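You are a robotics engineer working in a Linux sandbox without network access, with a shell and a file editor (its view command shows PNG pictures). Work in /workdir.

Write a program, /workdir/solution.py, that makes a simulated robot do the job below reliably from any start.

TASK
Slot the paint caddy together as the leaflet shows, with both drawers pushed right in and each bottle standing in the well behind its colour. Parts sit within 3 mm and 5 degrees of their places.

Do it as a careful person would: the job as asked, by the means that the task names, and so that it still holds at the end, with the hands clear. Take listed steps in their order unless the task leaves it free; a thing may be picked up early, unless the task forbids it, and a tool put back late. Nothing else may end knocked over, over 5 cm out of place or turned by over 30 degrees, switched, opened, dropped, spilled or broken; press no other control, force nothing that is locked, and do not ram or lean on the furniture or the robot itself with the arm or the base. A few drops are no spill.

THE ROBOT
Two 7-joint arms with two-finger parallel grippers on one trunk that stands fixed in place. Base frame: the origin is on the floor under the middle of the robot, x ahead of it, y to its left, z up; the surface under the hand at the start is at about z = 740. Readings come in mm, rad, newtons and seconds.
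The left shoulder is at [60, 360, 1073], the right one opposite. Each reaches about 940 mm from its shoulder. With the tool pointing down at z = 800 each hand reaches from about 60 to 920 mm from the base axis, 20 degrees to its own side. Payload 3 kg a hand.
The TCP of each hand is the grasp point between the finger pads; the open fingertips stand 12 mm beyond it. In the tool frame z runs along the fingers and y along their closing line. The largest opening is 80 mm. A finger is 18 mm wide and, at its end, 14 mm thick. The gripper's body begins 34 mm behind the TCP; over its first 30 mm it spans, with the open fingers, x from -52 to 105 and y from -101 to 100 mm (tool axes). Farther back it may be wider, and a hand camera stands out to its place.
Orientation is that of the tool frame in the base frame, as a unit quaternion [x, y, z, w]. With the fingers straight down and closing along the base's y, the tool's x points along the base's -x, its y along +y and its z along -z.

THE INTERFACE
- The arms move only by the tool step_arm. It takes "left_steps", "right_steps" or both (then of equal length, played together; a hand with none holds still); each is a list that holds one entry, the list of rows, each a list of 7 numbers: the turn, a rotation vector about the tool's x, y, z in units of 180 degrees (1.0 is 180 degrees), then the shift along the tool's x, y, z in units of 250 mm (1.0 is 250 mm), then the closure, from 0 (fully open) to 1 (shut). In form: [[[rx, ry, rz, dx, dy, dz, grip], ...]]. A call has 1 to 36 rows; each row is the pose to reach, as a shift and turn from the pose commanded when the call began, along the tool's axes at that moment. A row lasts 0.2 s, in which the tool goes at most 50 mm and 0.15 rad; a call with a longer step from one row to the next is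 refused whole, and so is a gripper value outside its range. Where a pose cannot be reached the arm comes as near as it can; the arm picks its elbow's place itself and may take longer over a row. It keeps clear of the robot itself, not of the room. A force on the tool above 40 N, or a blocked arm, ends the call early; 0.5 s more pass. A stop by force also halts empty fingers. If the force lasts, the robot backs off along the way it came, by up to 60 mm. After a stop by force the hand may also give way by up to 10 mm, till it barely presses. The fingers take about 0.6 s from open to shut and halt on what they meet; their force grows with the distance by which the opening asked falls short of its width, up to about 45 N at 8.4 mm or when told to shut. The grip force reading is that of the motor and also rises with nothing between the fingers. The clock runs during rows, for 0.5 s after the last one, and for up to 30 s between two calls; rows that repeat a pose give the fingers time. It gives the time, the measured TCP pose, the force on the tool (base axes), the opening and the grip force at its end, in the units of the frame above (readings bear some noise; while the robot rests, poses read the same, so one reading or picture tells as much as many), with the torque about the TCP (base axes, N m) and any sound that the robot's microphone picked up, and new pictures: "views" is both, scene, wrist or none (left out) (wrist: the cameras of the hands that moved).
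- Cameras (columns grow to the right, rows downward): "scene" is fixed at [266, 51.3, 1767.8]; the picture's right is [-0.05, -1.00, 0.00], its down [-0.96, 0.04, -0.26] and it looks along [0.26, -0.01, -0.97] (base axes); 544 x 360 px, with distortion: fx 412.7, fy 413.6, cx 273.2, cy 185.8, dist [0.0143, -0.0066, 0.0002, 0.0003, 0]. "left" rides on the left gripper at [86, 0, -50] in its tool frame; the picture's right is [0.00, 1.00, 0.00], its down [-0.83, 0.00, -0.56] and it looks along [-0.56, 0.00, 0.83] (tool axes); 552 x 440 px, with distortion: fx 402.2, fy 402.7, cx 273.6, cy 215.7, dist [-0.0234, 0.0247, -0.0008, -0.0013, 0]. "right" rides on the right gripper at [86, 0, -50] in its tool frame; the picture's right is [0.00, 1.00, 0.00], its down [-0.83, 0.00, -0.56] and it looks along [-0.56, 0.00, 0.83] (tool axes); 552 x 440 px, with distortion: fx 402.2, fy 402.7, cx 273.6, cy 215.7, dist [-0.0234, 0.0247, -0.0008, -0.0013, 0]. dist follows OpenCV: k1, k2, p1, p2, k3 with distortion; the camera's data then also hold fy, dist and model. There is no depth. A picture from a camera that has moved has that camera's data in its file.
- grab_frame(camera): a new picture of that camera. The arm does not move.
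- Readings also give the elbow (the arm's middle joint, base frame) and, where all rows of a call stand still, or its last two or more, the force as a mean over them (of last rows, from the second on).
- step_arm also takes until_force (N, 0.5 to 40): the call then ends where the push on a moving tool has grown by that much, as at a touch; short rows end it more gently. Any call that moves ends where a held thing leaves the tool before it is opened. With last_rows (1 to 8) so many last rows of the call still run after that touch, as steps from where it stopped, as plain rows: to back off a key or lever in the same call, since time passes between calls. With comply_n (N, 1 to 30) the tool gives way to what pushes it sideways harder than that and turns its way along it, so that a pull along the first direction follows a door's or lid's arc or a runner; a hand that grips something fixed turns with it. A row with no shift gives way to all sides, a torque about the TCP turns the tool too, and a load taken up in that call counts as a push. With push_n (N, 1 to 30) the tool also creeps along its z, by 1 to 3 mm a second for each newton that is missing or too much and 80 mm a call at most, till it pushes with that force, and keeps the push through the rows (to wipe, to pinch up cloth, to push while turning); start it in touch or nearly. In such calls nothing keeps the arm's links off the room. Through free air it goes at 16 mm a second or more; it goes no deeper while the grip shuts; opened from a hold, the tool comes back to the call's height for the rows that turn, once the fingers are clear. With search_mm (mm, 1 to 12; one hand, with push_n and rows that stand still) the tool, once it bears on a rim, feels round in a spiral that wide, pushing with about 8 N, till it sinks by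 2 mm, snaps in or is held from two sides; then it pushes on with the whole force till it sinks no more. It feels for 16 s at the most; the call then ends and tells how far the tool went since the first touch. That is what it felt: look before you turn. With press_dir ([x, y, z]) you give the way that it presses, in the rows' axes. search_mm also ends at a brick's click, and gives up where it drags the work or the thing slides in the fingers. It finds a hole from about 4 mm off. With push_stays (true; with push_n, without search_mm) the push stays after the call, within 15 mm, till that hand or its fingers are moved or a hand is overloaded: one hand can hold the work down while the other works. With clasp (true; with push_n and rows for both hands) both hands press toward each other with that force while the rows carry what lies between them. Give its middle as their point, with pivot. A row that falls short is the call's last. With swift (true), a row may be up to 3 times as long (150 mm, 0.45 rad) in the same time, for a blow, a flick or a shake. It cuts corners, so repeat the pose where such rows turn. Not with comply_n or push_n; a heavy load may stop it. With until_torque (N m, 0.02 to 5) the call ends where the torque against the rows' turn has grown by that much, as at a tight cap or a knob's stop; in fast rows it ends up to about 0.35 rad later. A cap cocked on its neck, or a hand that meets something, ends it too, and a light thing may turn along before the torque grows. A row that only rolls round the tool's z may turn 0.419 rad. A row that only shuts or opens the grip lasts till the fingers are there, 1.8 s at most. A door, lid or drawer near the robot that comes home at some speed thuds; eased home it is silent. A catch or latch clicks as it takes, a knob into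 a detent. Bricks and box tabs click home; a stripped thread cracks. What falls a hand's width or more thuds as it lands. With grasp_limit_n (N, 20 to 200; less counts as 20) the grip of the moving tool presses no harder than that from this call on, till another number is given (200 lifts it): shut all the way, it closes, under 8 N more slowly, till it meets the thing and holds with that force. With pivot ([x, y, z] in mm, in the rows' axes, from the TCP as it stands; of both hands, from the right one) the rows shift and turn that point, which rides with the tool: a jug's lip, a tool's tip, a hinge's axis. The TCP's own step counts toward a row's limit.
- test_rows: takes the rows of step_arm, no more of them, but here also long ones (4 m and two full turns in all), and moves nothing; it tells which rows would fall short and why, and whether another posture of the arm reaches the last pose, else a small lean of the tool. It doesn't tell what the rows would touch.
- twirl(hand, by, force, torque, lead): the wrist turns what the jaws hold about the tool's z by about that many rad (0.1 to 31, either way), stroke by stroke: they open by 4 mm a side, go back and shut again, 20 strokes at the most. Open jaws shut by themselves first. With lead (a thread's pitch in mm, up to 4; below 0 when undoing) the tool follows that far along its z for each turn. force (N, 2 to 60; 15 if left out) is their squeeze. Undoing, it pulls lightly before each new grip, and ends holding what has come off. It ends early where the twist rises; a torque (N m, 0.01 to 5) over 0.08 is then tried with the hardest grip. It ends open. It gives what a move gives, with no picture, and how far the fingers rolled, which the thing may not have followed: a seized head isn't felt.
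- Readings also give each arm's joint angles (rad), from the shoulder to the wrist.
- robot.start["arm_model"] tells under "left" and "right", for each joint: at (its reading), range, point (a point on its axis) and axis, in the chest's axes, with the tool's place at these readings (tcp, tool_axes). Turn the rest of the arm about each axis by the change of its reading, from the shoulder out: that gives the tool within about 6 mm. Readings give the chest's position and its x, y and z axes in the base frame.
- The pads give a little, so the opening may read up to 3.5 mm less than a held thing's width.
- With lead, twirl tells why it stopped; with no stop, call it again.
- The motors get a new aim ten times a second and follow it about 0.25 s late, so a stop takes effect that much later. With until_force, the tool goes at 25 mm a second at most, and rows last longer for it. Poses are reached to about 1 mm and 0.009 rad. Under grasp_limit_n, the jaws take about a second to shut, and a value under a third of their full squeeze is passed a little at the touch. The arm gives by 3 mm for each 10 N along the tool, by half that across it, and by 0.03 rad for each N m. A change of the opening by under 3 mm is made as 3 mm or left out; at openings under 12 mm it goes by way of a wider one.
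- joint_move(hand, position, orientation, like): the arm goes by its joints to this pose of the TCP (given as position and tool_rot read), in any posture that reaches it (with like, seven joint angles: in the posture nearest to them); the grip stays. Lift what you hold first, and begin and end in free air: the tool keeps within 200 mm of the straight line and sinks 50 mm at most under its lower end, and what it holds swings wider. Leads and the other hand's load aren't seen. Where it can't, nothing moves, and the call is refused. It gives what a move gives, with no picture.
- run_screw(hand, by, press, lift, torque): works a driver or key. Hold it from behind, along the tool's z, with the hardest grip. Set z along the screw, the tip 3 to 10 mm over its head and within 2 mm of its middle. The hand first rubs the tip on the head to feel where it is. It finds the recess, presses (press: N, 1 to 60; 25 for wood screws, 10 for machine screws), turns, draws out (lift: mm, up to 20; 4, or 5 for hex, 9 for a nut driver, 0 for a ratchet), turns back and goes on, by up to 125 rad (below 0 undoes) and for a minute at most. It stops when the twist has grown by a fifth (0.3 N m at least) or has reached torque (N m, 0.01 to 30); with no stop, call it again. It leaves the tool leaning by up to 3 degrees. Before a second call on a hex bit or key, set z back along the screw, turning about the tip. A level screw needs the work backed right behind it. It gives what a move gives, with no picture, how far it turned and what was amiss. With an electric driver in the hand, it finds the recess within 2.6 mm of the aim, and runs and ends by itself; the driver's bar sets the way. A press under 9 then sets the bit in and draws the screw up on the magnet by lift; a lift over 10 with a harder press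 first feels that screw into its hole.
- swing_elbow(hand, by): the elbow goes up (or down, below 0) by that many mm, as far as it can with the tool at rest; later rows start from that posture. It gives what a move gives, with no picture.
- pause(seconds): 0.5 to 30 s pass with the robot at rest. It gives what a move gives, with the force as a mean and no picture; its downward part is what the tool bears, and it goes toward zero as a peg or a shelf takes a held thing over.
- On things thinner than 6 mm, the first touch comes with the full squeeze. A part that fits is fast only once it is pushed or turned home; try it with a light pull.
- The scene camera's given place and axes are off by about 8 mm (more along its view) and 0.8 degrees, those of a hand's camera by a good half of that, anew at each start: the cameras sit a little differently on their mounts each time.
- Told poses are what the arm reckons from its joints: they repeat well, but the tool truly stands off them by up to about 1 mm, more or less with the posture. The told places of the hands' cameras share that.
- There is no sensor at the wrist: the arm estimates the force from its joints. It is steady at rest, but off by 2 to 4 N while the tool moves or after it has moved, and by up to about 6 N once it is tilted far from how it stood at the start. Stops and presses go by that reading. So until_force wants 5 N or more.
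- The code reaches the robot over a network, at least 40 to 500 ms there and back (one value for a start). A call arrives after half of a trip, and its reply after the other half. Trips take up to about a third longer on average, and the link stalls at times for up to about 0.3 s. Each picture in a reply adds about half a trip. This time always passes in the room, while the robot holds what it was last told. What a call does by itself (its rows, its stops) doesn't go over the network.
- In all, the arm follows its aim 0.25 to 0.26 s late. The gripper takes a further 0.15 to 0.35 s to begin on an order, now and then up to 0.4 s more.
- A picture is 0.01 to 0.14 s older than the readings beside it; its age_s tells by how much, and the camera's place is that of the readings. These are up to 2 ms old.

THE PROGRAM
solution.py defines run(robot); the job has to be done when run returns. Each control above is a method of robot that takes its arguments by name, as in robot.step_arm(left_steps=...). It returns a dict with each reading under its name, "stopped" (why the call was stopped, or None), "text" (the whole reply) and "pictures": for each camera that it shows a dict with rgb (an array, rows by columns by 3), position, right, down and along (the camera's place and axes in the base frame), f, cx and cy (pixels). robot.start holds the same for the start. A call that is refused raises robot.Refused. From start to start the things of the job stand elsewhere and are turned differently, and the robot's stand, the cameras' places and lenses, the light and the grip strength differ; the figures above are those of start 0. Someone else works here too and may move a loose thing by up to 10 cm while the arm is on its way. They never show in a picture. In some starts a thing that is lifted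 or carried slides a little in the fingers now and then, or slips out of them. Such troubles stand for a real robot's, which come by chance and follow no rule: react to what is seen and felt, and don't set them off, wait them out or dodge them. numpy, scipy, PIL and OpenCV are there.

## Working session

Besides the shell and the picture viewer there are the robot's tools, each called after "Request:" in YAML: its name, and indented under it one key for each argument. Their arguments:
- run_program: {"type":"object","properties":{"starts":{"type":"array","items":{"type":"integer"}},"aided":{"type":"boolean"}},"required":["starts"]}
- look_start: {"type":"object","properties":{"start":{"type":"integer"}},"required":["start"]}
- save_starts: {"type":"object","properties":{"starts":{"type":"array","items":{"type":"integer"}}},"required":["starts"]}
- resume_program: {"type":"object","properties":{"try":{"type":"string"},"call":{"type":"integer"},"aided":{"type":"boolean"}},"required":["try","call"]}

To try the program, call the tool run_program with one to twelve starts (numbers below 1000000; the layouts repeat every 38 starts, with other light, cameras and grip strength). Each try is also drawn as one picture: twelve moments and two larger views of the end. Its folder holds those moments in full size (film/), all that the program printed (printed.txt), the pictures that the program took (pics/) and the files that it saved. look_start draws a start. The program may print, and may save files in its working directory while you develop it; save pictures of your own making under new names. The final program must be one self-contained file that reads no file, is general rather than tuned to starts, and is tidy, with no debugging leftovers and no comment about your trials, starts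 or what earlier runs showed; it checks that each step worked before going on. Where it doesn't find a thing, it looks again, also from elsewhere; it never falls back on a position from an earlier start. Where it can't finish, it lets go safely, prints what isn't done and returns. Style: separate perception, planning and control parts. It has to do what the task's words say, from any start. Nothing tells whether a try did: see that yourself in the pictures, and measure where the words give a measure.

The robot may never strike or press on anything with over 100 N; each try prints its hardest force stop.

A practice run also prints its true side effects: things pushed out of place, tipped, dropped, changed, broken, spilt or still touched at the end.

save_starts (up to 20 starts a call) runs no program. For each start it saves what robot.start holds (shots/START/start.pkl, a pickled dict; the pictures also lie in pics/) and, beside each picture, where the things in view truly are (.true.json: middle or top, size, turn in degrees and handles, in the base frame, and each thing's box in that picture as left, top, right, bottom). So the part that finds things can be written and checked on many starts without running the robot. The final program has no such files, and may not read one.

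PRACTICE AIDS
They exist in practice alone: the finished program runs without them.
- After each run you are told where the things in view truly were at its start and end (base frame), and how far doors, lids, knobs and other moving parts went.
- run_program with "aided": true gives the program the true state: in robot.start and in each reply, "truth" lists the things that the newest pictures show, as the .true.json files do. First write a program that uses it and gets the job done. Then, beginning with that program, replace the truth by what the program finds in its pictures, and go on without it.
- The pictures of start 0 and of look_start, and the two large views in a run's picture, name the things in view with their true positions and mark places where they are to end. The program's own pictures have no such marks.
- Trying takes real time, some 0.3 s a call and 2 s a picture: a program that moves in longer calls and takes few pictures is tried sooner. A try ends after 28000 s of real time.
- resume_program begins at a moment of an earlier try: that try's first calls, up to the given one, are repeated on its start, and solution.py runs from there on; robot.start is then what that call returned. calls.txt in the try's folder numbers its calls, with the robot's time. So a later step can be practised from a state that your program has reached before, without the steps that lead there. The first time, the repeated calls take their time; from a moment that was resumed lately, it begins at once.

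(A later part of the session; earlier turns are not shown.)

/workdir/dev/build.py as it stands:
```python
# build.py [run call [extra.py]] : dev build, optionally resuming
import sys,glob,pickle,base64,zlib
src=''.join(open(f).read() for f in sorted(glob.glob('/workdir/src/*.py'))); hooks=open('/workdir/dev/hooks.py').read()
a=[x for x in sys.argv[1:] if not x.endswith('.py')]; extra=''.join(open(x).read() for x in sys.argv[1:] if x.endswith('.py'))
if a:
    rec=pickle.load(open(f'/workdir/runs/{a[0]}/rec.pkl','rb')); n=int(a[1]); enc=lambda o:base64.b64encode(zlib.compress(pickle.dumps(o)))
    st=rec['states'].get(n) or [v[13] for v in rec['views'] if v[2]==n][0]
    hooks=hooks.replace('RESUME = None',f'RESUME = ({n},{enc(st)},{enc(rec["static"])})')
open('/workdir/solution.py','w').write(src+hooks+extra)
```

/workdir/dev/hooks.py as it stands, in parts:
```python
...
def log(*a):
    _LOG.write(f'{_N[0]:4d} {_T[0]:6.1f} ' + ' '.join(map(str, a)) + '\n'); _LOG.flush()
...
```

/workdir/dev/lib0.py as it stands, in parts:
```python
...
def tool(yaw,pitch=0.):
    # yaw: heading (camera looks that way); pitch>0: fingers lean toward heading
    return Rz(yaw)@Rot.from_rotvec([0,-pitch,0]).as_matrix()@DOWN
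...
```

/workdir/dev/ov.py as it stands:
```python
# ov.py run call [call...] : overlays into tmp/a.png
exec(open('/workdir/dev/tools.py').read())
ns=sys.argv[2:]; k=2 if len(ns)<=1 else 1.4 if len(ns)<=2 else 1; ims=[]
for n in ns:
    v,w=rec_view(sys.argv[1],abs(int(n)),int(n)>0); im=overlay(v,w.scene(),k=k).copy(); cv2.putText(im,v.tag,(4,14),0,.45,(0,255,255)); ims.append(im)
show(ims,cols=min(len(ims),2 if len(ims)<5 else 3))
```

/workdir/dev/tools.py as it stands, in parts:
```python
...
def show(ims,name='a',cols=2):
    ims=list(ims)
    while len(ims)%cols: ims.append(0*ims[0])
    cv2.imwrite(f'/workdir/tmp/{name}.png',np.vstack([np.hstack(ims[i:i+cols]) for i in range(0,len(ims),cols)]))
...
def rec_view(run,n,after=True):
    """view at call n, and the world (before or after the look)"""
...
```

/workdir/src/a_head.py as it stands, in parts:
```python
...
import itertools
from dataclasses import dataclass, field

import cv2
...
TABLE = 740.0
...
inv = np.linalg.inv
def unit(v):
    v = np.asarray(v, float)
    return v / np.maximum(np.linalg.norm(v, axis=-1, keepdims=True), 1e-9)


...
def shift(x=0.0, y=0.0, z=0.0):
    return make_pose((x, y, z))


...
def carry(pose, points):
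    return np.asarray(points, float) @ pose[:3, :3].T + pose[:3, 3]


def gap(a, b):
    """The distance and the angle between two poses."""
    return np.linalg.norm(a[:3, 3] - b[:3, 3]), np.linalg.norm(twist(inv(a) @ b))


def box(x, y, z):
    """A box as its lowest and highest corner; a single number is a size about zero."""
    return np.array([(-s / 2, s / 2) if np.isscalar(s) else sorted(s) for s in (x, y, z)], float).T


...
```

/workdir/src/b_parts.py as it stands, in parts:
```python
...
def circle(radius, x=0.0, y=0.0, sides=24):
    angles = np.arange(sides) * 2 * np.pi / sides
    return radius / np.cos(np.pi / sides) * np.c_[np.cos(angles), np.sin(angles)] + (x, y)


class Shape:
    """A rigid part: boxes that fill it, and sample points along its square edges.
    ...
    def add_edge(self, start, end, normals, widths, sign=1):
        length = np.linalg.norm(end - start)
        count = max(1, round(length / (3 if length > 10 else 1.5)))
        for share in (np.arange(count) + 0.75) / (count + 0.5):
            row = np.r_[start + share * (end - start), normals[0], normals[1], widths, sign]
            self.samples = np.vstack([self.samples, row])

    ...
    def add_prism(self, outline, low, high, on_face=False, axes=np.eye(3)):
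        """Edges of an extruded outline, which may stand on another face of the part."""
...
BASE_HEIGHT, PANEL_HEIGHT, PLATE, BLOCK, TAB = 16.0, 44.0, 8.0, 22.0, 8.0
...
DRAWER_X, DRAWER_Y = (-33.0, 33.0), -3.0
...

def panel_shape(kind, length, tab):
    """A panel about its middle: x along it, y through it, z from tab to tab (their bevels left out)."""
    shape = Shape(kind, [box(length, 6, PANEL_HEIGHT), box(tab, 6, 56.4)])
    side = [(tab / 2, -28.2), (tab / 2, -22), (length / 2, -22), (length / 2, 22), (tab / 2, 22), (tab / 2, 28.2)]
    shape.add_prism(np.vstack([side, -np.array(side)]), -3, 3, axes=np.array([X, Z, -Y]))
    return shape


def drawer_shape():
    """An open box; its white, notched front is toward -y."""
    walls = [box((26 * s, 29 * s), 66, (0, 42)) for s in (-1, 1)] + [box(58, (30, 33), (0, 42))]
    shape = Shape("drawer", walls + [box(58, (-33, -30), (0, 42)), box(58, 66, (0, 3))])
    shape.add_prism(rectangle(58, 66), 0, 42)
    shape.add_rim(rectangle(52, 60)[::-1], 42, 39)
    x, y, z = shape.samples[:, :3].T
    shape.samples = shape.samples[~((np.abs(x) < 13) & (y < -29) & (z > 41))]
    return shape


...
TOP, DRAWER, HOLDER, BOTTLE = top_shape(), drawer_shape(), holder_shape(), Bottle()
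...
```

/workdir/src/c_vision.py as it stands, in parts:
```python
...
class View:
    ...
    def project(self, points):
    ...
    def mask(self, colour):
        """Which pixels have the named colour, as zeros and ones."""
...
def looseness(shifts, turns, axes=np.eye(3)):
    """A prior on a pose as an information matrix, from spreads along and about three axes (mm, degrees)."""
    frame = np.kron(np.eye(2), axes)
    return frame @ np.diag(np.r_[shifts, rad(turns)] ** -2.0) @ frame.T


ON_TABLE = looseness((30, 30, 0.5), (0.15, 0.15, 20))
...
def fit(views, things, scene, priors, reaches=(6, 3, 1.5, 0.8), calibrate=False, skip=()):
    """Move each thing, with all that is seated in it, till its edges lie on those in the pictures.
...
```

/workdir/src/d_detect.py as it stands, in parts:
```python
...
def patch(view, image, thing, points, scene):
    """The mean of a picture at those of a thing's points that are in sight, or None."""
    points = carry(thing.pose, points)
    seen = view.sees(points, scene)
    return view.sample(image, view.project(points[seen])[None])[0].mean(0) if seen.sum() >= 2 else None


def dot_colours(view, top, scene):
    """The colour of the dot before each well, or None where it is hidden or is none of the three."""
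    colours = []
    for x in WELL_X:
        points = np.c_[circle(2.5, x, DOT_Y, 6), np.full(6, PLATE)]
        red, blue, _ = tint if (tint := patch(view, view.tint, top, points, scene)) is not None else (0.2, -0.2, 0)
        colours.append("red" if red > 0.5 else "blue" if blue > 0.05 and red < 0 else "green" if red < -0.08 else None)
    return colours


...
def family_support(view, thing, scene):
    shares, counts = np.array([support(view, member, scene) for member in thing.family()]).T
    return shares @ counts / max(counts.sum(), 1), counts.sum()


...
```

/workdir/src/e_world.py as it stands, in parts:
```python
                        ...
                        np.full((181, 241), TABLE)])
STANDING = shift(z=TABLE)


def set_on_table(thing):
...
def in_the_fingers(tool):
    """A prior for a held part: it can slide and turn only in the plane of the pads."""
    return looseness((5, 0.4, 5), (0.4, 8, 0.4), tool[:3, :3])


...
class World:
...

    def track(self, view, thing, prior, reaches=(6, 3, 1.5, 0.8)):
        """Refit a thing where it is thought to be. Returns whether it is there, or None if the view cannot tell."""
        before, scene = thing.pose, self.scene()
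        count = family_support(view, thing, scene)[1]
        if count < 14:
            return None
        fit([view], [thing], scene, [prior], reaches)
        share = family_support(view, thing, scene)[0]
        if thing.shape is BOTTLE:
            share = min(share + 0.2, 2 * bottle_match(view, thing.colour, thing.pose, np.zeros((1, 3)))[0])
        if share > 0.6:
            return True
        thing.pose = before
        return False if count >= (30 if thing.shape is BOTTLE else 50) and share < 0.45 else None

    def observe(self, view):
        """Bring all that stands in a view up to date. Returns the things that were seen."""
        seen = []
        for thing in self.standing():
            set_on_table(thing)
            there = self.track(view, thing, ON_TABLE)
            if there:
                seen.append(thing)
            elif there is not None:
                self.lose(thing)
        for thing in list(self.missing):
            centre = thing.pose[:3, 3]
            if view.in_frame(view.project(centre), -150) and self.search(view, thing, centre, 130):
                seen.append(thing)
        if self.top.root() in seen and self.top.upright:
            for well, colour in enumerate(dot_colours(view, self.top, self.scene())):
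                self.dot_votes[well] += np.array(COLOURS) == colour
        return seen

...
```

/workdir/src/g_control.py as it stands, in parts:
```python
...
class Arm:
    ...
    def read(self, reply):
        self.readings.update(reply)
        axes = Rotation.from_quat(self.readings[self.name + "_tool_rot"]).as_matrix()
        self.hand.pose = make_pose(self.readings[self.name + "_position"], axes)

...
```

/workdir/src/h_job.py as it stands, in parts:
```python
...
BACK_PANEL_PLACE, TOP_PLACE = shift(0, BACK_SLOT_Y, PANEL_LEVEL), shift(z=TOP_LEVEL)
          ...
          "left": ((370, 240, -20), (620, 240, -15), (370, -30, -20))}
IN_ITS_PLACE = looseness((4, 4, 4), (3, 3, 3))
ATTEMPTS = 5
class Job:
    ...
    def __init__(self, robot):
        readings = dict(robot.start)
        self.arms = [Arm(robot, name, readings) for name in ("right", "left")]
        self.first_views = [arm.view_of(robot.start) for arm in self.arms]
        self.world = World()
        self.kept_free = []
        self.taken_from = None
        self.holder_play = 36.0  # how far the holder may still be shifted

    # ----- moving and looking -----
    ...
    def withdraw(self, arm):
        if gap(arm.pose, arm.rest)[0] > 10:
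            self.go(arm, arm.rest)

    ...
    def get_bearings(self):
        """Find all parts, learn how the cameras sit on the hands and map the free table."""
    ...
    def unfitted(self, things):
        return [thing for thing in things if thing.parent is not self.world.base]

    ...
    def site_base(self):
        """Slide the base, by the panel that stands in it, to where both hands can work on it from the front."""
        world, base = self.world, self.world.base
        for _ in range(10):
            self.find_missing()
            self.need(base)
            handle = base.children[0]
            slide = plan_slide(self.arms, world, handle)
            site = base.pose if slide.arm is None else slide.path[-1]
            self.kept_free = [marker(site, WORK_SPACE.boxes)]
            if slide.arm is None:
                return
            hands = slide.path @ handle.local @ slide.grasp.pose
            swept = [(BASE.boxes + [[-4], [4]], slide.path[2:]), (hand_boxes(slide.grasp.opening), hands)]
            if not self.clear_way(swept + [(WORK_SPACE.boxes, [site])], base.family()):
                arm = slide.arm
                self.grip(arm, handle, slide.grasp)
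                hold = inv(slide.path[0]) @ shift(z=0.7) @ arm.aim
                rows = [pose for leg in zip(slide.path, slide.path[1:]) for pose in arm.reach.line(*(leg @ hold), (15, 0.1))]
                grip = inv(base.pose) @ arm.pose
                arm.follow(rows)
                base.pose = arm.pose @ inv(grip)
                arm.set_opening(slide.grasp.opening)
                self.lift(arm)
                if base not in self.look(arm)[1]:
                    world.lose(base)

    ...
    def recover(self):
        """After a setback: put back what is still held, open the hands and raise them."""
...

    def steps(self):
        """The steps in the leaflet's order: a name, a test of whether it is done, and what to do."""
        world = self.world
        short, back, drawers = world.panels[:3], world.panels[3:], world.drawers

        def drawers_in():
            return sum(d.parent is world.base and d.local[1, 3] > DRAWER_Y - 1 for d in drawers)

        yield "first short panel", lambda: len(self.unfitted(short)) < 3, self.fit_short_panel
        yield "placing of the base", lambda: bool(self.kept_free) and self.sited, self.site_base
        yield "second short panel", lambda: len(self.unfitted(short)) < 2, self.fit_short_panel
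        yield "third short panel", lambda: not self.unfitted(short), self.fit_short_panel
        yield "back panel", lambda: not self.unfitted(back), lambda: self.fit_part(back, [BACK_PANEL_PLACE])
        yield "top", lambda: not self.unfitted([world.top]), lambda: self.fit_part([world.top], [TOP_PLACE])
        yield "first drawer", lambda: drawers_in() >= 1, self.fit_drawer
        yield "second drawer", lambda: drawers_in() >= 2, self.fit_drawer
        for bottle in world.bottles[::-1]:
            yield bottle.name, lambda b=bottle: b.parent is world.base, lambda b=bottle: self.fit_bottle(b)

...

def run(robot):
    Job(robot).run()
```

```bash
cd /workdir; grep -E "LOOK|CONFIRM|SETBACK|====|feel" runs/013_start0/log.txt | cut -c1-220 | sed -E 's/fit_short_panel>|fit_part>//g' | head -70
```

```text
  31   52.6 ===== fit_part
  35   62.7 l LOOK fetch>pick>grip panel holder:1.0/0.2 base:0.9/0.0  cpu0.1
  37   67.0 l fetch>pick>grip>feel 13 [532.8, 223.8, 790.9] F [1, 1, -2] w 24.1 
  38   67.0 l LOOK fetch>pick>grip panel holder:0.4/0.2 base:52.5/0.4  cpu0.1
  43   73.7 l LOOK slot_in>hover drawer:0.6/0.1 base:52.6/0.5 HELD short panel d=[-0.21  0.12 -0.21] r=[ 0.1 -0.2  0.2] sup=[ 0.97 68.  ]  cpu0.3
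  45   75.5 l LOOK slot_in>hover top:0.4/0.1 base:0.4/0.1 drawer:0.7/2.4 drawer:0.7/1.1 blue bottle:1.2/1.8 HELD short panel d=[ 0.13  0.18 -0.  ] r=[-0.06  0.    0.02] sup=[ 0.96 68.  ]  cpu0.2
  47   78.3 l LOOK slot_in>line_up base:0.4/0.0 HELD short panel d=[-0.    0.1   0.02] r=[-0.03  0.06 -0.19] sup=[ 0.84 68.  ]  cpu0.1
  48   80.2 l slot_in>feel 4 [505.9, 53.2, 791.4] F [1, 1, 0] w 5.5 stopped in row 4the force on the tool changed by as much
  51   82.9 l LOOK slot_in top:1.7/0.3 base:0.4/0.2 drawer:0.3/2.5 blue bottle:0.9/0.1  cpu0.2
  51   82.9 CONFIRM short panel True [ 0.2   0.2  -0.47] [ 0.05 -0.12  0.47] [ 0.82 60.  ]
  51   82.9 ===== site_base
  55   91.9 r LOOK site_base>grip panel holder:1.1/0.2 base:1.5/0.1  cpu0.1
  57   96.2 r site_base>grip>feel 13 [507.3, 53.7, 790.4] F [0, -1, 0] w 24.1 
  58   96.2 r LOOK site_base>grip base:0.5/0.1  cpu0.1
  63  105.8 r LOOK site_base panel holder:0.4/0.2 base:1.8/1.0 missing ['blue bottle'] cpu0.1
  66  109.3 r LOOK site_base>find_missing>view_point panel holder:1.1/0.2 top:1.2/0.3 base:0.8/0.2 drawer:1.2/0.1 drawer:0.9/1.0 red bottle:0.3/1.3 green bottle:0.8/2.9 blue bottle:FOUND[622. -53.]  cpu0.2
  66  109.3 ===== fit_part
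  69  116.1 l LOOK fetch>pick>grip panel holder:0.7/0.1 base:0.6/0.1  cpu0.1
  71  120.5 l fetch>pick>grip>feel 13 [568.1, 247.6, 791.2] F [0, 1, -2] w 24.4 
  72  120.5 l LOOK fetch>pick>grip panel holder:0.3/0.1 base:0.6/0.2  cpu0.1
  77  128.2 l LOOK slot_in>hover panel holder:0.7/0.2 base:0.8/0.3 red bottle:0.9/0.6 HELD short panel d=[-0.39  0.32  0.05] r=[-0.06 -0.26 -0.19] sup=[ 0.97 68.  ]  cpu0.1
  79  130.9 l LOOK slot_in>line_up panel holder:0.7/0.5 base:0.5/0.2 HELD short panel d=[-1.3   0.22 -0.07] r=[-0.2  -1.25  0.01] sup=[ 0.93 68.  ]  cpu0.1
  81  132.1 l LOOK slot_in>line_up panel holder:3.0/0.0 base:0.2/0.1 HELD short panel d=[-0.17  0.06  0.09] r=[-0.05 -0.12 -0.3 ] sup=[ 0.93 68.  ]  cpu0.1
  82  133.5 l slot_in>feel 4 [477.4, 121.1, 798.7] F [0, 0, -2] w 5.5 stopped in row 4the force on the tool changed by as much
  87  137.3 l LOOK slot_in>line_up panel holder:0.7/0.0 base:0.4/0.0 HELD short panel d=[ 1.47 -0.09 -0.17] r=[-0.07  1.31  0.04] sup=[ 0.99 68.  ]  cpu0.1
  89  138.4 l LOOK slot_in>line_up panel holder:1.5/0.1 base:0.3/0.0 HELD short panel d=[ 0.06 -0.09  0.17] r=[0.07 0.1  0.07] sup=[ 0.99 68.  ]  cpu0.1
  90  140.3 l slot_in>feel 4 [478.4, 121.8, 791.6] F [-1, 1, -2] w 5.5 stopped in row 4the force on the tool changed by as much
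  93  143.1 l LOOK slot_in panel holder:5.4/0.6 base:0.3/0.1 red bottle:0.1/2.0  cpu0.1
  93  143.1 CONFIRM short panel True [ 1.06  0.33 -1.04] [ 0.92 -0.68 -0.27] [ 0.76 62.  ]
  93  143.1 ===== fit_part
  95  145.9 l LOOK fetch>pick>grip panel holder:0.4/0.3 base:1.1/0.3  cpu0.1
  97  150.2 l fetch>pick>grip>feel 13 [602.2, 271.8, 790.2] F [1, 0, -1] w 24.4 
  98  150.2 l LOOK fetch>pick>grip panel holder:0.5/0.1  cpu0.1
 103  157.7 l LOOK slot_in>hover panel holder:0.7/0.1 top:0.6/0.0 base:1.1/0.2 drawer:1.0/0.1 green bottle:0.7/0.8 blue bottle:0.6/4.0 HELD short panel d=[-0.1   0.46 -0.05] r=[-0.06 -0.17 -0.19]
 105  160.6 l LOOK slot_in>line_up base:0.3/0.1 drawer:0.3/0.2 HELD short panel d=[0.06 0.08 0.01] r=[-0.12  0.02 -0.09] sup=[ 0.99 68.  ]  cpu0.1
 106  162.1 l slot_in>feel 4 [514.4, -5.2, 790.7] F [0, 2, -1] w 5.5 
 109  164.8 l LOOK slot_in panel holder:0.4/0.1 top:0.7/0.0 base:0.4/0.1 drawer:0.5/0.2 red bottle:0.8/4.4 blue bottle:0.6/0.7  cpu0.2
 109  164.8 CONFIRM short panel True [ 0.86  3.22 -0.7 ] [ 8.47 -0.62 -0.06] [ 0.74 62.  ]
 109  164.8 SETBACK slot_in>confirm the short panel is not in its place
 109  164.8 ===== recover
 109  164.8 ===== fit_part
 113  174.1 r LOOK fetch>pick>grip panel holder:1.4/0.1 base:0.9/0.1 blue bottle:0.5/2.6  cpu0.2
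 113  174.1 SETBACK fetch>pick>grip the short panel has been moved
 113  174.1 ===== recover
 113  174.1 ===== fit_part
 116  178.1 r LOOK fetch>find_missing>view_point panel holder:0.5/0.1 top:0.9/0.0 base:1.3/0.2 drawer:0.3/0.0 drawer:0.7/0.1 red bottle:0.5/3.0 blue bottle:0.3/3.9 missing ['short panel'] cpu0.3
 118  181.8 r LOOK fetch>find_missing>view_point panel holder:0.3/0.0 top:0.2/0.0 base:0.4/0.1 drawer:0.3/0.0 red bottle:0.4/1.8 green bottle:0.9/2.3 blue bottle:0.6/3.0 missing ['short panel'] cpu0.3
 120  187.5 r LOOK fetch>find_missing>view_point panel holder:1.4/0.1 top:0.9/0.1 base:0.9/0.1 drawer:1.0/0.0 drawer:0.7/0.1 red bottle:1.1/2.7 green bottle:1.0/6.5 blue bottle:1.3/3.2 missing ['short panel'] cp
 152  244.1 r LOOK clear_way>park>pick>grip drawer:1.6/0.0 drawer:1.0/0.2 missing ['short panel'] cpu0.2
 154  249.1 r park>pick>grip>feel 16 [578.6, -227.0, 780.4] F [1, 0, 0] w 75.8 
 155  249.1 r LOOK clear_way>park>pick>grip drawer:0.4/0.0 missing ['short panel'] cpu0.2
 161  263.9 r LOOK is_blocked>clear_way>park>set_down HELD drawer d=[-0.03 -0.1  -0.22] r=[ 0.25 -0.08  0.16] sup=[ 1. 75.] missing ['short panel'] cpu0.0
 163  268.2 r clear_way>park>set_down>feel 4 [499.5, -374.1, 780.4] F [0, -1, 0] w 57.4 
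 166  271.1 r LOOK is_blocked>clear_way>park>set_down drawer:0.5/0.2 missing ['short panel'] cpu0.0
 169  275.4 r LOOK fetch>find_missing>view_point top:0.6/0.1 drawer:0.3/0.1 drawer:1.3/0.1 green bottle:0.9/0.1 blue bottle:0.9/4.8 missing ['short panel'] cpu0.3
 171  279.0 r LOOK fetch>find_missing>view_point top:0.2/0.1 base:1.4/0.2 drawer:0.4/0.1 drawer:0.2/0.1 green bottle:0.2/3.9 blue bottle:0.1/2.4 missing ['short panel', 'red bottle'] cpu0.3
 173  284.6 r LOOK fetch>find_missing>view_point top:0.2/0.0 drawer:0.3/0.5 drawer:0.5/0.2 green bottle:0.4/0.4 blue bottle:0.2/2.4 missing ['short panel', 'red bottle'] cpu0.3
    _STATES[_N[0]] = _state(s); log('=====', name); return f0(s, *a, **k)
```

```bash
cd /workdir; python dev/ov.py 013 38 79 93 109
```

```text
(no output)
```

View /workdir/tmp/a.png

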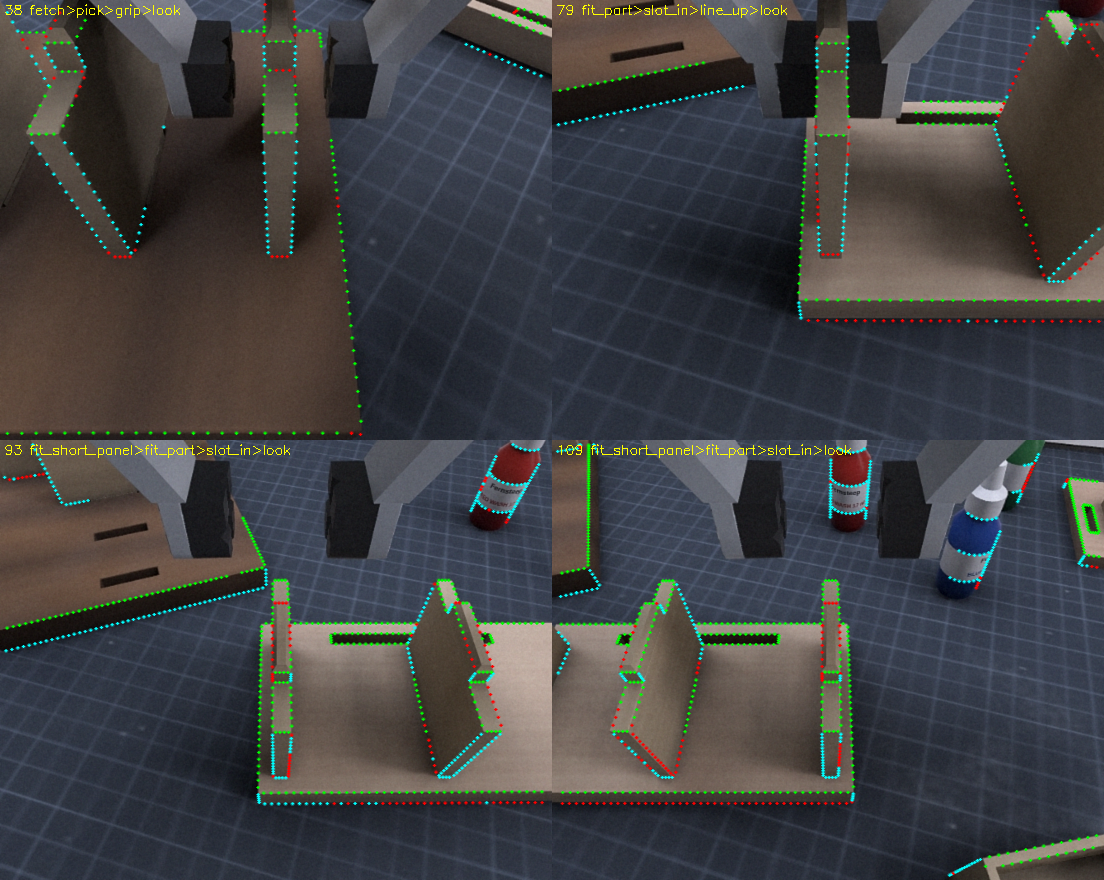

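```bash
cd /workdir; cat > tmp/t21.py <<'EOF'
exec(open('/workdir/dev/tools.py').read())
ims=[]
for n,k in ((79,0),(38,1),(93,1),(109,2)):
    v,w=rec_view('013',n); t=w.panels[k]
    c=v.project(carry(t.pose,[[0,0,26]]))[0]; K=5
    im=cv2.resize(np.clip(v.rgb*1.5,0,255).astype(np.uint8)[...,::-1],None,fx=K,fy=K,interpolation=cv2.INTER_CUBIC)
    for P in ([(x,y,30) for x in(-13.5,13.5) for y in (-1.5,1.5)],[(x,y,28.5) for x in(-15,15) for y in (-3,3)],[(x,y,22) for x in(-15,15) for y in (-3,3)]):
        for u in v.project(carry(t.pose,P)): cv2.circle(im,tuple(np.round((u+.5)*K).astype(int)),2,(0,0,255),-1)
    im=np.pad(im,((400,400),(400,400),(0,0))); c=(c*K).astype(int)+400
    ims.append(im[c[1]-300:c[1]+300,c[0]-140:c[0]+140][::-1,::-1])
show(ims,cols=4)
EOF
python tmp/t21.py
```

```text
(no output)
```

View /workdir/tmp/a.png

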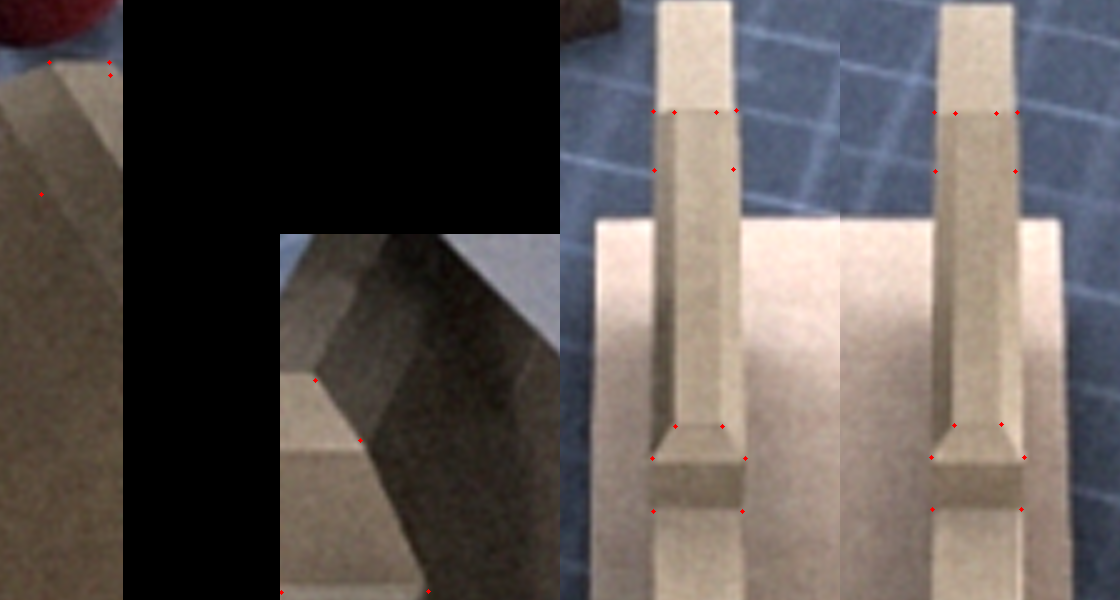

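```bash
cd /workdir; python - <<'EOF'
p='src/b_parts.py'; s=open(p).read()
a=s.index('def panel_shape'); b=s.index('def drawer_shape')
s=s[:a]+'''def panel_shape(kind, length, tab):
    """A panel about its middle: x along it, y through it, z from one bevelled tab to the other."""
    shape = Shape(kind, [box(length, 6, PANEL_HEIGHT), box(tab, 6, 60)])
    shape.hiding = shape.boxes - [[[0]], [[2]]] * np.array([-Z, Z])
    side = [(tab / 2, -28), (tab / 2, -22), (length / 2, -22), (length / 2, 22), (tab / 2, 22), (tab / 2, 28)]
    shape.add_prism(np.vstack([side, -np.array(side)]), -3, 3, axes=np.array([X, Z, -Y]))
    shape.samples = shape.samples[np.abs(shape.samples[:, 2]) < 27.9]
    for face, end in itertools.product((-Y, Y), (-Z, Z)):
        middle = 3 * face + 28 * end
        shape.add_edge(middle - tab / 2 * X, middle + tab / 2 * X, (0.8 * face + 0.6 * end, face), (20, 20))
    return shape


'''+s[b:]
open(p,'w').write(s)
EOF
python dev/ov.py 013 -63 -171
```

```text
(no output)
```

View /workdir/tmp/a.png

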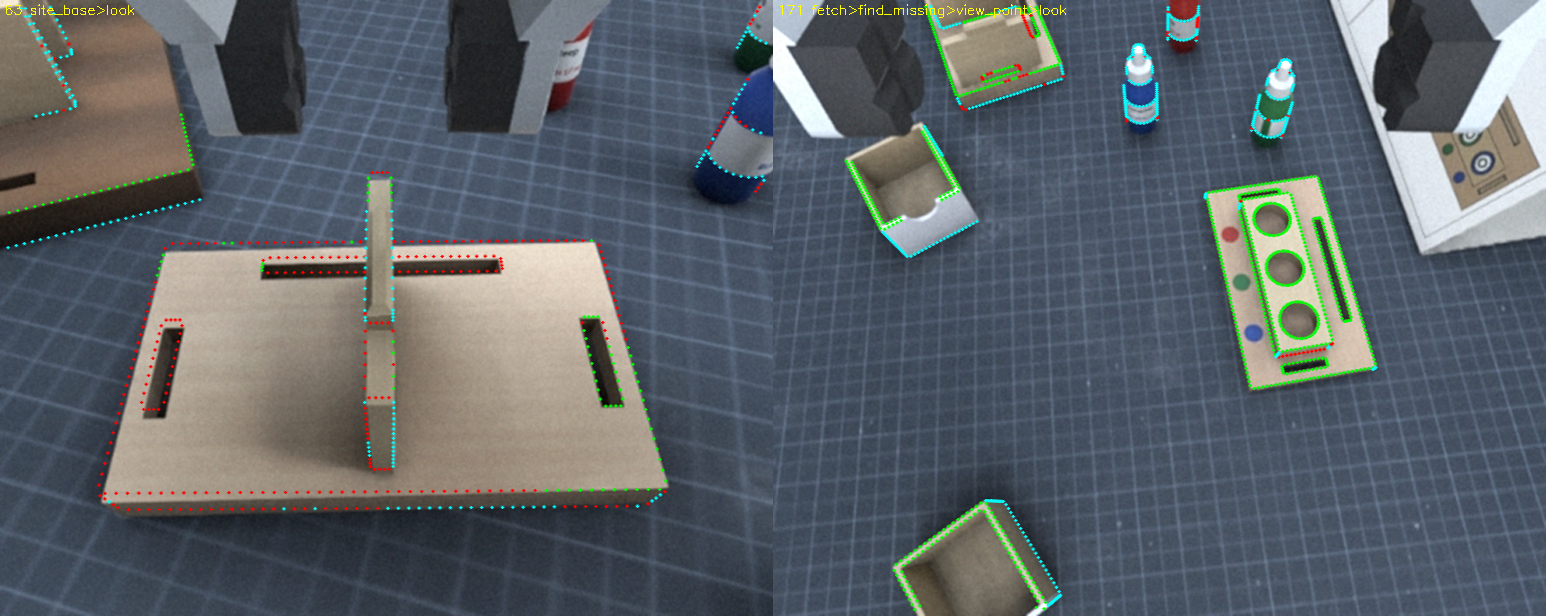

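```bash
cd /workdir; python - <<'EOF'
p='src/e_world.py'; s=open(p).read()
a=s.index('    def track('); b=s.index('    def observe(')
s=s[:a]+'''    def track(self, view, thing, prior):
        """Refit a thing where it is thought to be. Returns whether it is there, or None if the view cannot tell."""
        before, scene = thing.pose, self.scene()
        count = family_support(view, thing, scene)[1]
        if count < 14:
            return None
        fit([view], [thing], scene, [16 * prior], (1.5, 0.8))
        near, share = thing.pose, family_support(view, thing, scene)[0]
        if share < 0.92:
            thing.pose = before
            fit([view], [thing], scene, [prior])
            wide_share = family_support(view, thing, scene)[0]
            thing.pose, share = (thing.pose, wide_share) if wide_share > share + 0.06 else (near, share)
        if thing.shape is BOTTLE:
            share = min(share + 0.2, 1.5 * bottle_colour(view, thing, scene))
        if share > 0.6:
            return True
        thing.pose = before
        return False if count >= (30 if thing.shape is BOTTLE else 50) and share < 0.45 else None

'''+s[b:]
s=s.replace("there = self.track(view, thing, ON_TABLE)","there = self.track(view, thing, NUDGED)")
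s=s.replace("return looseness((5, 0.4, 5), (0.4, 8, 0.4), tool[:3, :3])","return looseness((3, 0.6, 3), (0.6, 4, 0.6), tool[:3, :3])")
s=s.replace("STANDING = shift(z=TABLE)\n","STANDING = shift(z=TABLE)\nNUDGED = looseness((3, 3, 1), (0.3, 0.3, 3))\n")
open(p,'w').write(s)
p='src/d_detect.py'; s=open(p).read()
s=s.replace('''def dot_colours(''','''def bottle_colour(view, bottle, scene):
    """The share of a bottle's visible body, above and below the label, that has its colour."""
    points = np.vstack([np.c_[circle(12, sides=12), np.full(12, z)] for z in (6, 12, 38, 43)])
    facing = (points * (1, 1, 0) / 12 * unit(carry(inv(bottle.pose), view.eye) - points)).sum(1) > 0.2
    share = patch(view, view.mask(bottle.colour), bottle, points[facing], scene) if facing.any() else None
    return 1.0 if share is None else share


def dot_colours(''')
open(p,'w').write(s)
p='src/h_job.py'; s=open(p).read()
s=s.replace("IN_ITS_PLACE = looseness((4, 4, 4), (3, 3, 3))","IN_ITS_PLACE = looseness((3, 3, 3), (2, 2, 2))")
open(p,'w').write(s)
EOF
cat > tmp/t22.py <<'EOF'
exec(open('/workdir/dev/tools.py').read())
for n in (38,51,63,79,81,93,109,171):
    v,w=rec_view('013',n,False); out=[]
    for t in w.parts:
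        if t.parent is not None and t.parent.shape is None:
            p=t.pose; r=w.track(v,t,in_the_fingers(v.tool)); out.append('HELD %s %.1f/%.1f %.2f'%(r,gap(p,t.pose)[0],np.degrees(gap(p,t.pose)[1]),family_support(v,t,w.scene())[0]))
    P={t:t.pose for t in w.parts}
    for t in w.observe(v): out.append('%s %.1f/%.1f %.2f/%d'%(t.name,gap(P[t],t.pose)[0],np.degrees(gap(P[t],t.pose)[1]),*family_support(v,t,w.scene())))
    for t in w.base.children:
        p=t.pose; r=w.track(v,t,IN_ITS_PLACE); out.append('IN %s %.1f/%.1f %.2f/%d'%(r,gap(p,t.pose)[0],np.degrees(gap(p,t.pose)[1]),*family_support(v,t,w.scene())))
    print(n,*out,[t.name for t in w.missing],sep=' | ')
EOF
python tmp/t22.py; python dev/build.py 013 93
```

```text
38 | panel holder 0.3/0.3 0.89/224 | base 1.1/0.2 0.97/36 | []
51 | top 0.3/0.1 0.95/21 | base 0.4/0.2 0.99/305 | drawer 1.0/0.9 1.00/32 | blue bottle 0.7/0.0 0.75/79 | IN True 0.5/0.5 0.94/32 | []
63 | panel holder 0.4/0.2 0.94/89 | base 1.7/0.9 1.00/299 | green bottle 0.3/0.0 0.81/16 | blue bottle 0.2/0.0 0.55/42 | IN True 0.3/0.4 1.00/32 | []
79 | HELD True 0.7/0.3 0.98 | panel holder 0.7/0.5 0.98/50 | base 0.6/0.2 0.94/165 | IN True 0.5/0.4 0.98/53 | []
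81 | HELD True 1.3/0.9 0.98 | panel holder 0.7/0.1 1.00/50 | base 0.2/0.1 0.93/166 | IN True 0.6/0.4 0.95/56 | []
93 | panel holder 5.4/0.6 0.94/90 | base 0.2/0.1 0.96/216 | red bottle 0.1/0.0 0.72/68 | IN True 0.6/0.4 0.82/34 | IN True 0.1/0.2 1.00/32 | []
109 | panel holder 0.2/0.1 0.91/64 | top 0.5/0.0 1.00/67 | base 0.6/0.1 1.00/230 | drawer 0.4/0.2 0.97/39 | red bottle 0.7/0.0 0.91/70 | green bottle 0.3/0.0 0.79/24 | blue bottle 0.3/0.0 0.86/43 | IN True 0.3/0.6 1.00/34 | IN None 0.0/0.0 1.00/10 | IN True 0.2/0.2 1.00/32 | []
171 | top 0.2/0.1 0.98/559 | base 1.3/0.2 0.88/170 | drawer 0.3/0.1 1.00/100 | drawer 0.2/0.1 1.00/96 | red bottle 0.7/0.0 0.89/55 | green bottle 0.1/0.0 0.88/95 | blue bottle 0.1/0.0 0.91/99 | IN True 0.1/0.1 1.00/20 | IN None 0.0/0.0 0.00/0 | ['short panel']Traceback (most recent call last):
  File "/workdir/dev/build.py", line 6, in <module>
    rec=pickle.load(open(f'/workdir/runs/{a[0]}/rec.pkl','rb')); n=int(a[1]); enc=lambda o:base64.b64encode(zlib.compress(pickle.dumps(o)))
                    ~~~~^^^^^^^^^^^^^^^^^^^^^^^^^^^^^^^^^^^^^^
FileNotFoundError: [Errno 2] No such file or directory: '/workdir/runs/013/rec.pkl'
```

Request:
resume_program:
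  try: "013_start0"
  call: 93
  aided: true

```text
start 0: the program crashed; ended at 143 s after 0 calls; force stops 0; side effects: none; picture: runs/014_start0/film.png
truly, at the start (base frame, mm): slotted caddy base middle [506.0, 57.0, 748.0], turned -8.0 degrees; short upright panel middle [533.0, 224.0, 778.0], turned -55.0 degrees; short upright panel middle [567.0, 248.0, 778.0], turned -55.0 degrees; short upright panel middle [602.0, 272.0, 778.0], turned -55.0 degrees; long back panel middle [636.0, 296.0, 778.0], turned -55.0 degrees; caddy top middle [711.0, -199.0, 751.0], turned -86.0 degrees; small caddy drawer middle [451.0, -110.0, 761.0], turned 26.0 degrees; small caddy drawer middle [578.0, -227.0, 761.0], turned -92.0 degrees; sealed red wash middle [664.0, 25.0, 779.0], turned -91.0 degrees; sealed green wash middle [718.0, -76.0, 779.0], turned 150.0 degrees; sealed blue wash middle [622.0, -53.0, 779.0], turned -6.0 degrees; panel holder middle [585.0, 260.0, 748.0], turned -55.0 degrees; pink mould half middle [580.0, 510.0, 749.0], turned -97.0 degrees; clamp bar middle [680.0, 475.0, 745.0], turned -87.0 degrees
truly, at the end (base frame, mm): slotted caddy base middle [500.0, 59.0, 748.0], turned -74.0 degrees; short upright panel middle [496.0, 58.0, 778.0], turned -165.0 degrees; short upright panel middle [478.0, 122.0, 778.0], turned 16.0 degrees; short upright panel middle [602.0, 272.0, 778.0], turned -55.0 degrees; long back panel middle [636.0, 296.0, 778.0], turned -55.0 degrees; caddy top middle [711.0, -199.0, 751.0], turned -86.0 degrees; small caddy drawer middle [451.0, -110.0, 761.0], turned 26.0 degrees; small caddy drawer middle [578.0, -227.0, 761.0], turned -92.0 degrees; sealed red wash middle [664.0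, 25.0, 779.0], turned -91.0 degrees; sealed green wash middle [718.0, -76.0, 779.0], turned 150.0 degrees; sealed blue wash middle [622.0, -53.0, 779.0], turned -6.0 degrees; panel holder middle [585.0, 260.0, 748.0], turned -55.0 degrees; model barrel middle [475.0, -615.0, 752.0], turned -90.0 degrees; figurine middle [565.0, -605.0, 753.0], turned -75.0 degrees; pink mould half middle [580.0, 510.0, 749.0], turned -97.0 degrees; brown box left front ear middle [464.0, -715.0, 741.0], turned to -0.0 degrees (shut 90.0, open 0.0)
truly, parts that move: brown box left side turns from 90 (shut) to 0 (open) degrees: -0 at the start, -0 to -0 on the way, -0 at the end; brown box left front ear turns from 90 (shut) to 0 (open) degrees: -0 at the start, -0 to -0 on the way, -0 at the end
Traceback (most recent call last):
  File "solution.py", line 1940, in run
    job = _JOB[0] = Job(p)
                    ~~~^^^
  File "solution.py", line 1390, in __init__
    self.first_views = [arm.view_of(robot.start) for arm in self.arms]
                        ~~~~~~~~~~~^^^^^^^^^^^^^
  File "solution.py", line 1295, in view_of
    return View(reply["pictures"][self.name], self.mount, self.pose, self.opening)
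                ~~~~~~~~~~~~~~~~~^^^^^^^^^^^
KeyError: 'right'
```

```bash
cd /workdir; sed -i "s#open(f'/workdir/runs/{a\[0\]}/rec.pkl','rb')#open(glob.glob(f'/workdir/runs/{a[0]}*')[0]+'/rec.pkl','rb')#" dev/build.py; python dev/build.py 013 93 && cat > dev/lg.sh <<'EOF'
#!/bin/bash
# lg.sh run [regex] : short log
grep -E "${2:-LOOK|CONFIRM|SETBACK|====|feel|FRONT|Error}" /workdir/runs/$1*/log.txt | sed -E 's/fit_short_panel>|fit_part>|fetch>|fit_drawer>|fit_bottle>| cpu0\.[0-9]|panel //g; s/stopped in row ([0-9]+).*/STOP\1/; s/  +/ /g' | cut -c1-${3:-200}
EOF
chmod +x dev/lg.sh
```

```text
(no output)
```

Request:
resume_program:
  try: "013_start0"
  call: 93
  aided: true

```text
start 0: the program ran to its end; ended at 168 s after 19 calls; force stops 0; side effects: none; picture: runs/015_start0/film.png
truly, at the start (base frame, mm): slotted caddy base middle [506.0, 57.0, 748.0], turned -8.0 degrees; short upright panel middle [533.0, 224.0, 778.0], turned -55.0 degrees; short upright panel middle [567.0, 248.0, 778.0], turned -55.0 degrees; short upright panel middle [602.0, 272.0, 778.0], turned -55.0 degrees; long back panel middle [636.0, 296.0, 778.0], turned -55.0 degrees; caddy top middle [711.0, -199.0, 751.0], turned -86.0 degrees; small caddy drawer middle [451.0, -110.0, 761.0], turned 26.0 degrees; small caddy drawer middle [578.0, -227.0, 761.0], turned -92.0 degrees; sealed red wash middle [664.0, 25.0, 779.0], turned -91.0 degrees; sealed green wash middle [718.0, -76.0, 779.0], turned 150.0 degrees; sealed blue wash middle [622.0, -53.0, 779.0], turned -6.0 degrees; panel holder middle [585.0, 260.0, 748.0], turned -55.0 degrees; pink mould half middle [580.0, 510.0, 749.0], turned -97.0 degrees; clamp bar middle [680.0, 475.0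, 745.0], turned -87.0 degrees
truly, at the end (base frame, mm): slotted caddy base middle [500.0, 59.0, 748.0], turned -74.0 degrees; short upright panel middle [496.0, 58.0, 778.0], turned -165.0 degrees; short upright panel middle [478.0, 122.0, 778.0], turned 16.0 degrees; short upright panel middle [515.0, -5.0, 778.0], turned 16.0 degrees; long back panel middle [636.0, 296.0, 778.0], turned -55.0 degrees; caddy top middle [711.0, -199.0, 751.0], turned -86.0 degrees; small caddy drawer middle [451.0, -110.0, 761.0], turned 26.0 degrees; small caddy drawer middle [578.0, -227.0, 761.0], turned -92.0 degrees; sealed red wash middle [664.0, 25.0, 779.0], turned -91.0 degrees; sealed green wash middle [718.0, -76.0, 779.0], turned 150.0 degrees; sealed blue wash middle [622.0, -53.0, 779.0], turned -6.0 degrees; panel holder middle [585.0, 260.0, 748.0], turned -55.0 degrees; model barrel middle [475.0, -615.0, 752.0], turned -90.0 degrees; paint caddy leaflet middle [895.0, 25.0, 873.0], turned -86.0 degrees; figurine middle [565.0, -605.0, 753.0], turned -75.0 degrees; brown box left front ear middle [464.0, -715.0, 741.0], turned to -0.0 degrees (shut 90.0, open 0.0)
truly, parts that move: brown box left front ear turns from 90 (shut) to 0 (open) degrees: -0 at the start, -0 to -0 on the way, -0 at the end
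TES[_N[0]] = _state(s); log('=====', name); return f0(s, *a, **k)
                                                           ~~^^^^^^^^^^^^
  File "solution.py", line 1698, in fit_part
    arm, place = self.fetch(self.unfitted(things), places, costs)
                 ~~~~~~~~~~^^^^^^^^^^^^^^^^^^^^^^^^^^^^^^^^^^^^^^
  File "solution.py", line 1676, in fetch
    thing, plan = min(((thing, direct(thing)) for thing in known), key=lambda pair: pair[1].cost)
                  ~~~^^^^^^^^^^^^^^^^^^^^^^^^^^^^^^^^^^^^^^^^^^^^^^^^^^^^^^^^^^^^^^^^^^^^^^^^^^^^
ValueError: min() iterable argument is empty
```

```bash
cd /workdir; python - <<'EOF'
p='src/h_job.py'; s=open(p).read()
a=s.index('    def steps(self):'); b=s.index('def run(robot):')
s=s[:a]+'''    def steps_left(self):
        """The steps that are still to do, in the leaflet's order, each with its name."""
        world = self.world
        short, back, top = world.panels[:3], world.panels[3:], [world.top]
        steps = [("first short panel", len(self.unfitted(short)) < 3, self.fit_short_panel),
                 ("placing of the base", self.sited, self.site_base),
                 ("second short panel", len(self.unfitted(short)) < 2, self.fit_short_panel),
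                 ("third short panel", not self.unfitted(short), self.fit_short_panel),
                 ("back panel", not self.unfitted(back), partial(self.fit_part, back, [BACK_PANEL_PLACE])),
                 ("top", not self.unfitted(top), partial(self.fit_part, top, [TOP_PLACE]))]
        drawers_in = sum(drawer.parent is world.base and drawer.local[1, 3] > DRAWER_Y - 1 for drawer in world.drawers)
        steps += [(name, drawers_in > k, self.fit_drawer) for k, name in enumerate(("first drawer", "second drawer"))]
        steps += [(b.name, b.parent is world.base, partial(self.fit_bottle, b)) for b in world.bottles[::-1]]
        return [(name, step) for name, done, step in steps if not done]

    def run(self):
        self.get_bearings()
        tries = Counter()
        while left := self.steps_left():
            name, step = left[0]
            tries[name] += 1
            if tries[name] > ATTEMPTS:
                print("Not done:", ", ".join(name for name, _ in left))
                break
            try:
                if tries[name] > 1:
                    self.recover()
                step()
            except Setback as setback:
                print(f"{name}: {setback}")
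        for arm in self.arms:
            self.withdraw(arm)


'''+s[b:]
s=s.replace("        self.taken_from = None\n","        self.taken_from = None\n        self.sited = False\n")
s=s.replace("""            if slide.arm is None:
                return
""","""            if slide.arm is None:
                self.sited = True
                return
""")
open(p,'w').write(s)
p='src/a_head.py'; s=open(p).read()
s=s.replace("from dataclasses import dataclass, field\n","from collections import Counter\nfrom dataclasses import dataclass\nfrom functools import partial\n")
open(p,'w').write(s)
EOF
echo "_r0=_restore
def _restore(j,st): _r0(j,st); j.sited=True" > tmp/x1.py; python dev/build.py 013 93 tmp/x1.py
```

```text
(no output)
```

Request:
resume_program:
  try: "013_start0"
  call: 93
  aided: true

```text
start 0: the program ran to its end; ended at 609 s after 287 calls; force stops 0; side effects: none; picture: runs/016_start0/film.png
truly, at the start (base frame, mm): slotted caddy base middle [506.0, 57.0, 748.0], turned -8.0 degrees; short upright panel middle [533.0, 224.0, 778.0], turned -55.0 degrees; short upright panel middle [567.0, 248.0, 778.0], turned -55.0 degrees; short upright panel middle [602.0, 272.0, 778.0], turned -55.0 degrees; long back panel middle [636.0, 296.0, 778.0], turned -55.0 degrees; caddy top middle [711.0, -199.0, 751.0], turned -86.0 degrees; small caddy drawer middle [451.0, -110.0, 761.0], turned 26.0 degrees; small caddy drawer middle [578.0, -227.0, 761.0], turned -92.0 degrees; sealed red wash middle [664.0, 25.0, 779.0], turned -91.0 degrees; sealed green wash middle [718.0, -76.0, 779.0], turned 150.0 degrees; sealed blue wash middle [622.0, -53.0, 779.0], turned -6.0 degrees; panel holder middle [585.0, 260.0, 748.0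], turned -55.0 degrees; pink mould half middle [580.0, 510.0, 749.0], turned -97.0 degrees; clamp bar middle [680.0, 475.0, 745.0], turned -87.0 degrees
truly, at the end (base frame, mm): slotted caddy base middle [505.0, 61.0, 748.0], turned -74.0 degrees; short upright panel middle [501.0, 60.0, 778.0], turned -164.0 degrees; short upright panel middle [483.0, 123.0, 778.0], turned 16.0 degrees; short upright panel middle [519.0, -3.0, 778.0], turned 16.0 degrees; long back panel middle [537.0, 70.0, 778.0], turned -74.0 degrees; caddy top middle [505.0, 62.0, 812.0], turned -74.0 degrees; small caddy drawer middle [493.0, 91.0, 777.0], turned -74.0 degrees; small caddy drawer middle [511.0, 29.0, 777.0], turned -74.0 degrees; sealed red wash middle [664.0, 25.0, 779.0], turned -91.0 degrees; sealed green wash middle [502.0, 61.0, 849.0], turned -106.0 degrees; sealed blue wash middle [512.0, 24.0, 849.0], turned -47.0 degrees; model barrel middle [475.0, -615.0, 752.0], turned -90.0 degrees; pink mould half middle [580.0, 510.0, 749.0], turned -97.0 degrees; figurine middle [565.0, -605.0, 753.0], turned -75.0 degrees; brown box left front ear middle [464.0, -715.0, 741.0], turned to -0.0 degrees (shut 90.0, open 0.0); model altar middle [655.0, -610.0, 750.0], turned -99.0 degrees
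truly, parts that move: brown box left front ear turns from 90 (shut) to 0 (open) degrees: -0 at the start, -0 to -0 on the way, -0 at the end; brown box left side turns from 90 (shut) to 0 (open) degrees: -0 at the start, -0 to -0 on the way, -0 at the end
green bottle: the green bottle is not in its place
green bottle: the green bottle is not to be seen
green bottle: the green bottle is not to be seen
green bottle: the green bottle is not to be seen
green bottle: the green bottle is not to be seen
Not done: green bottle, red bottle
```

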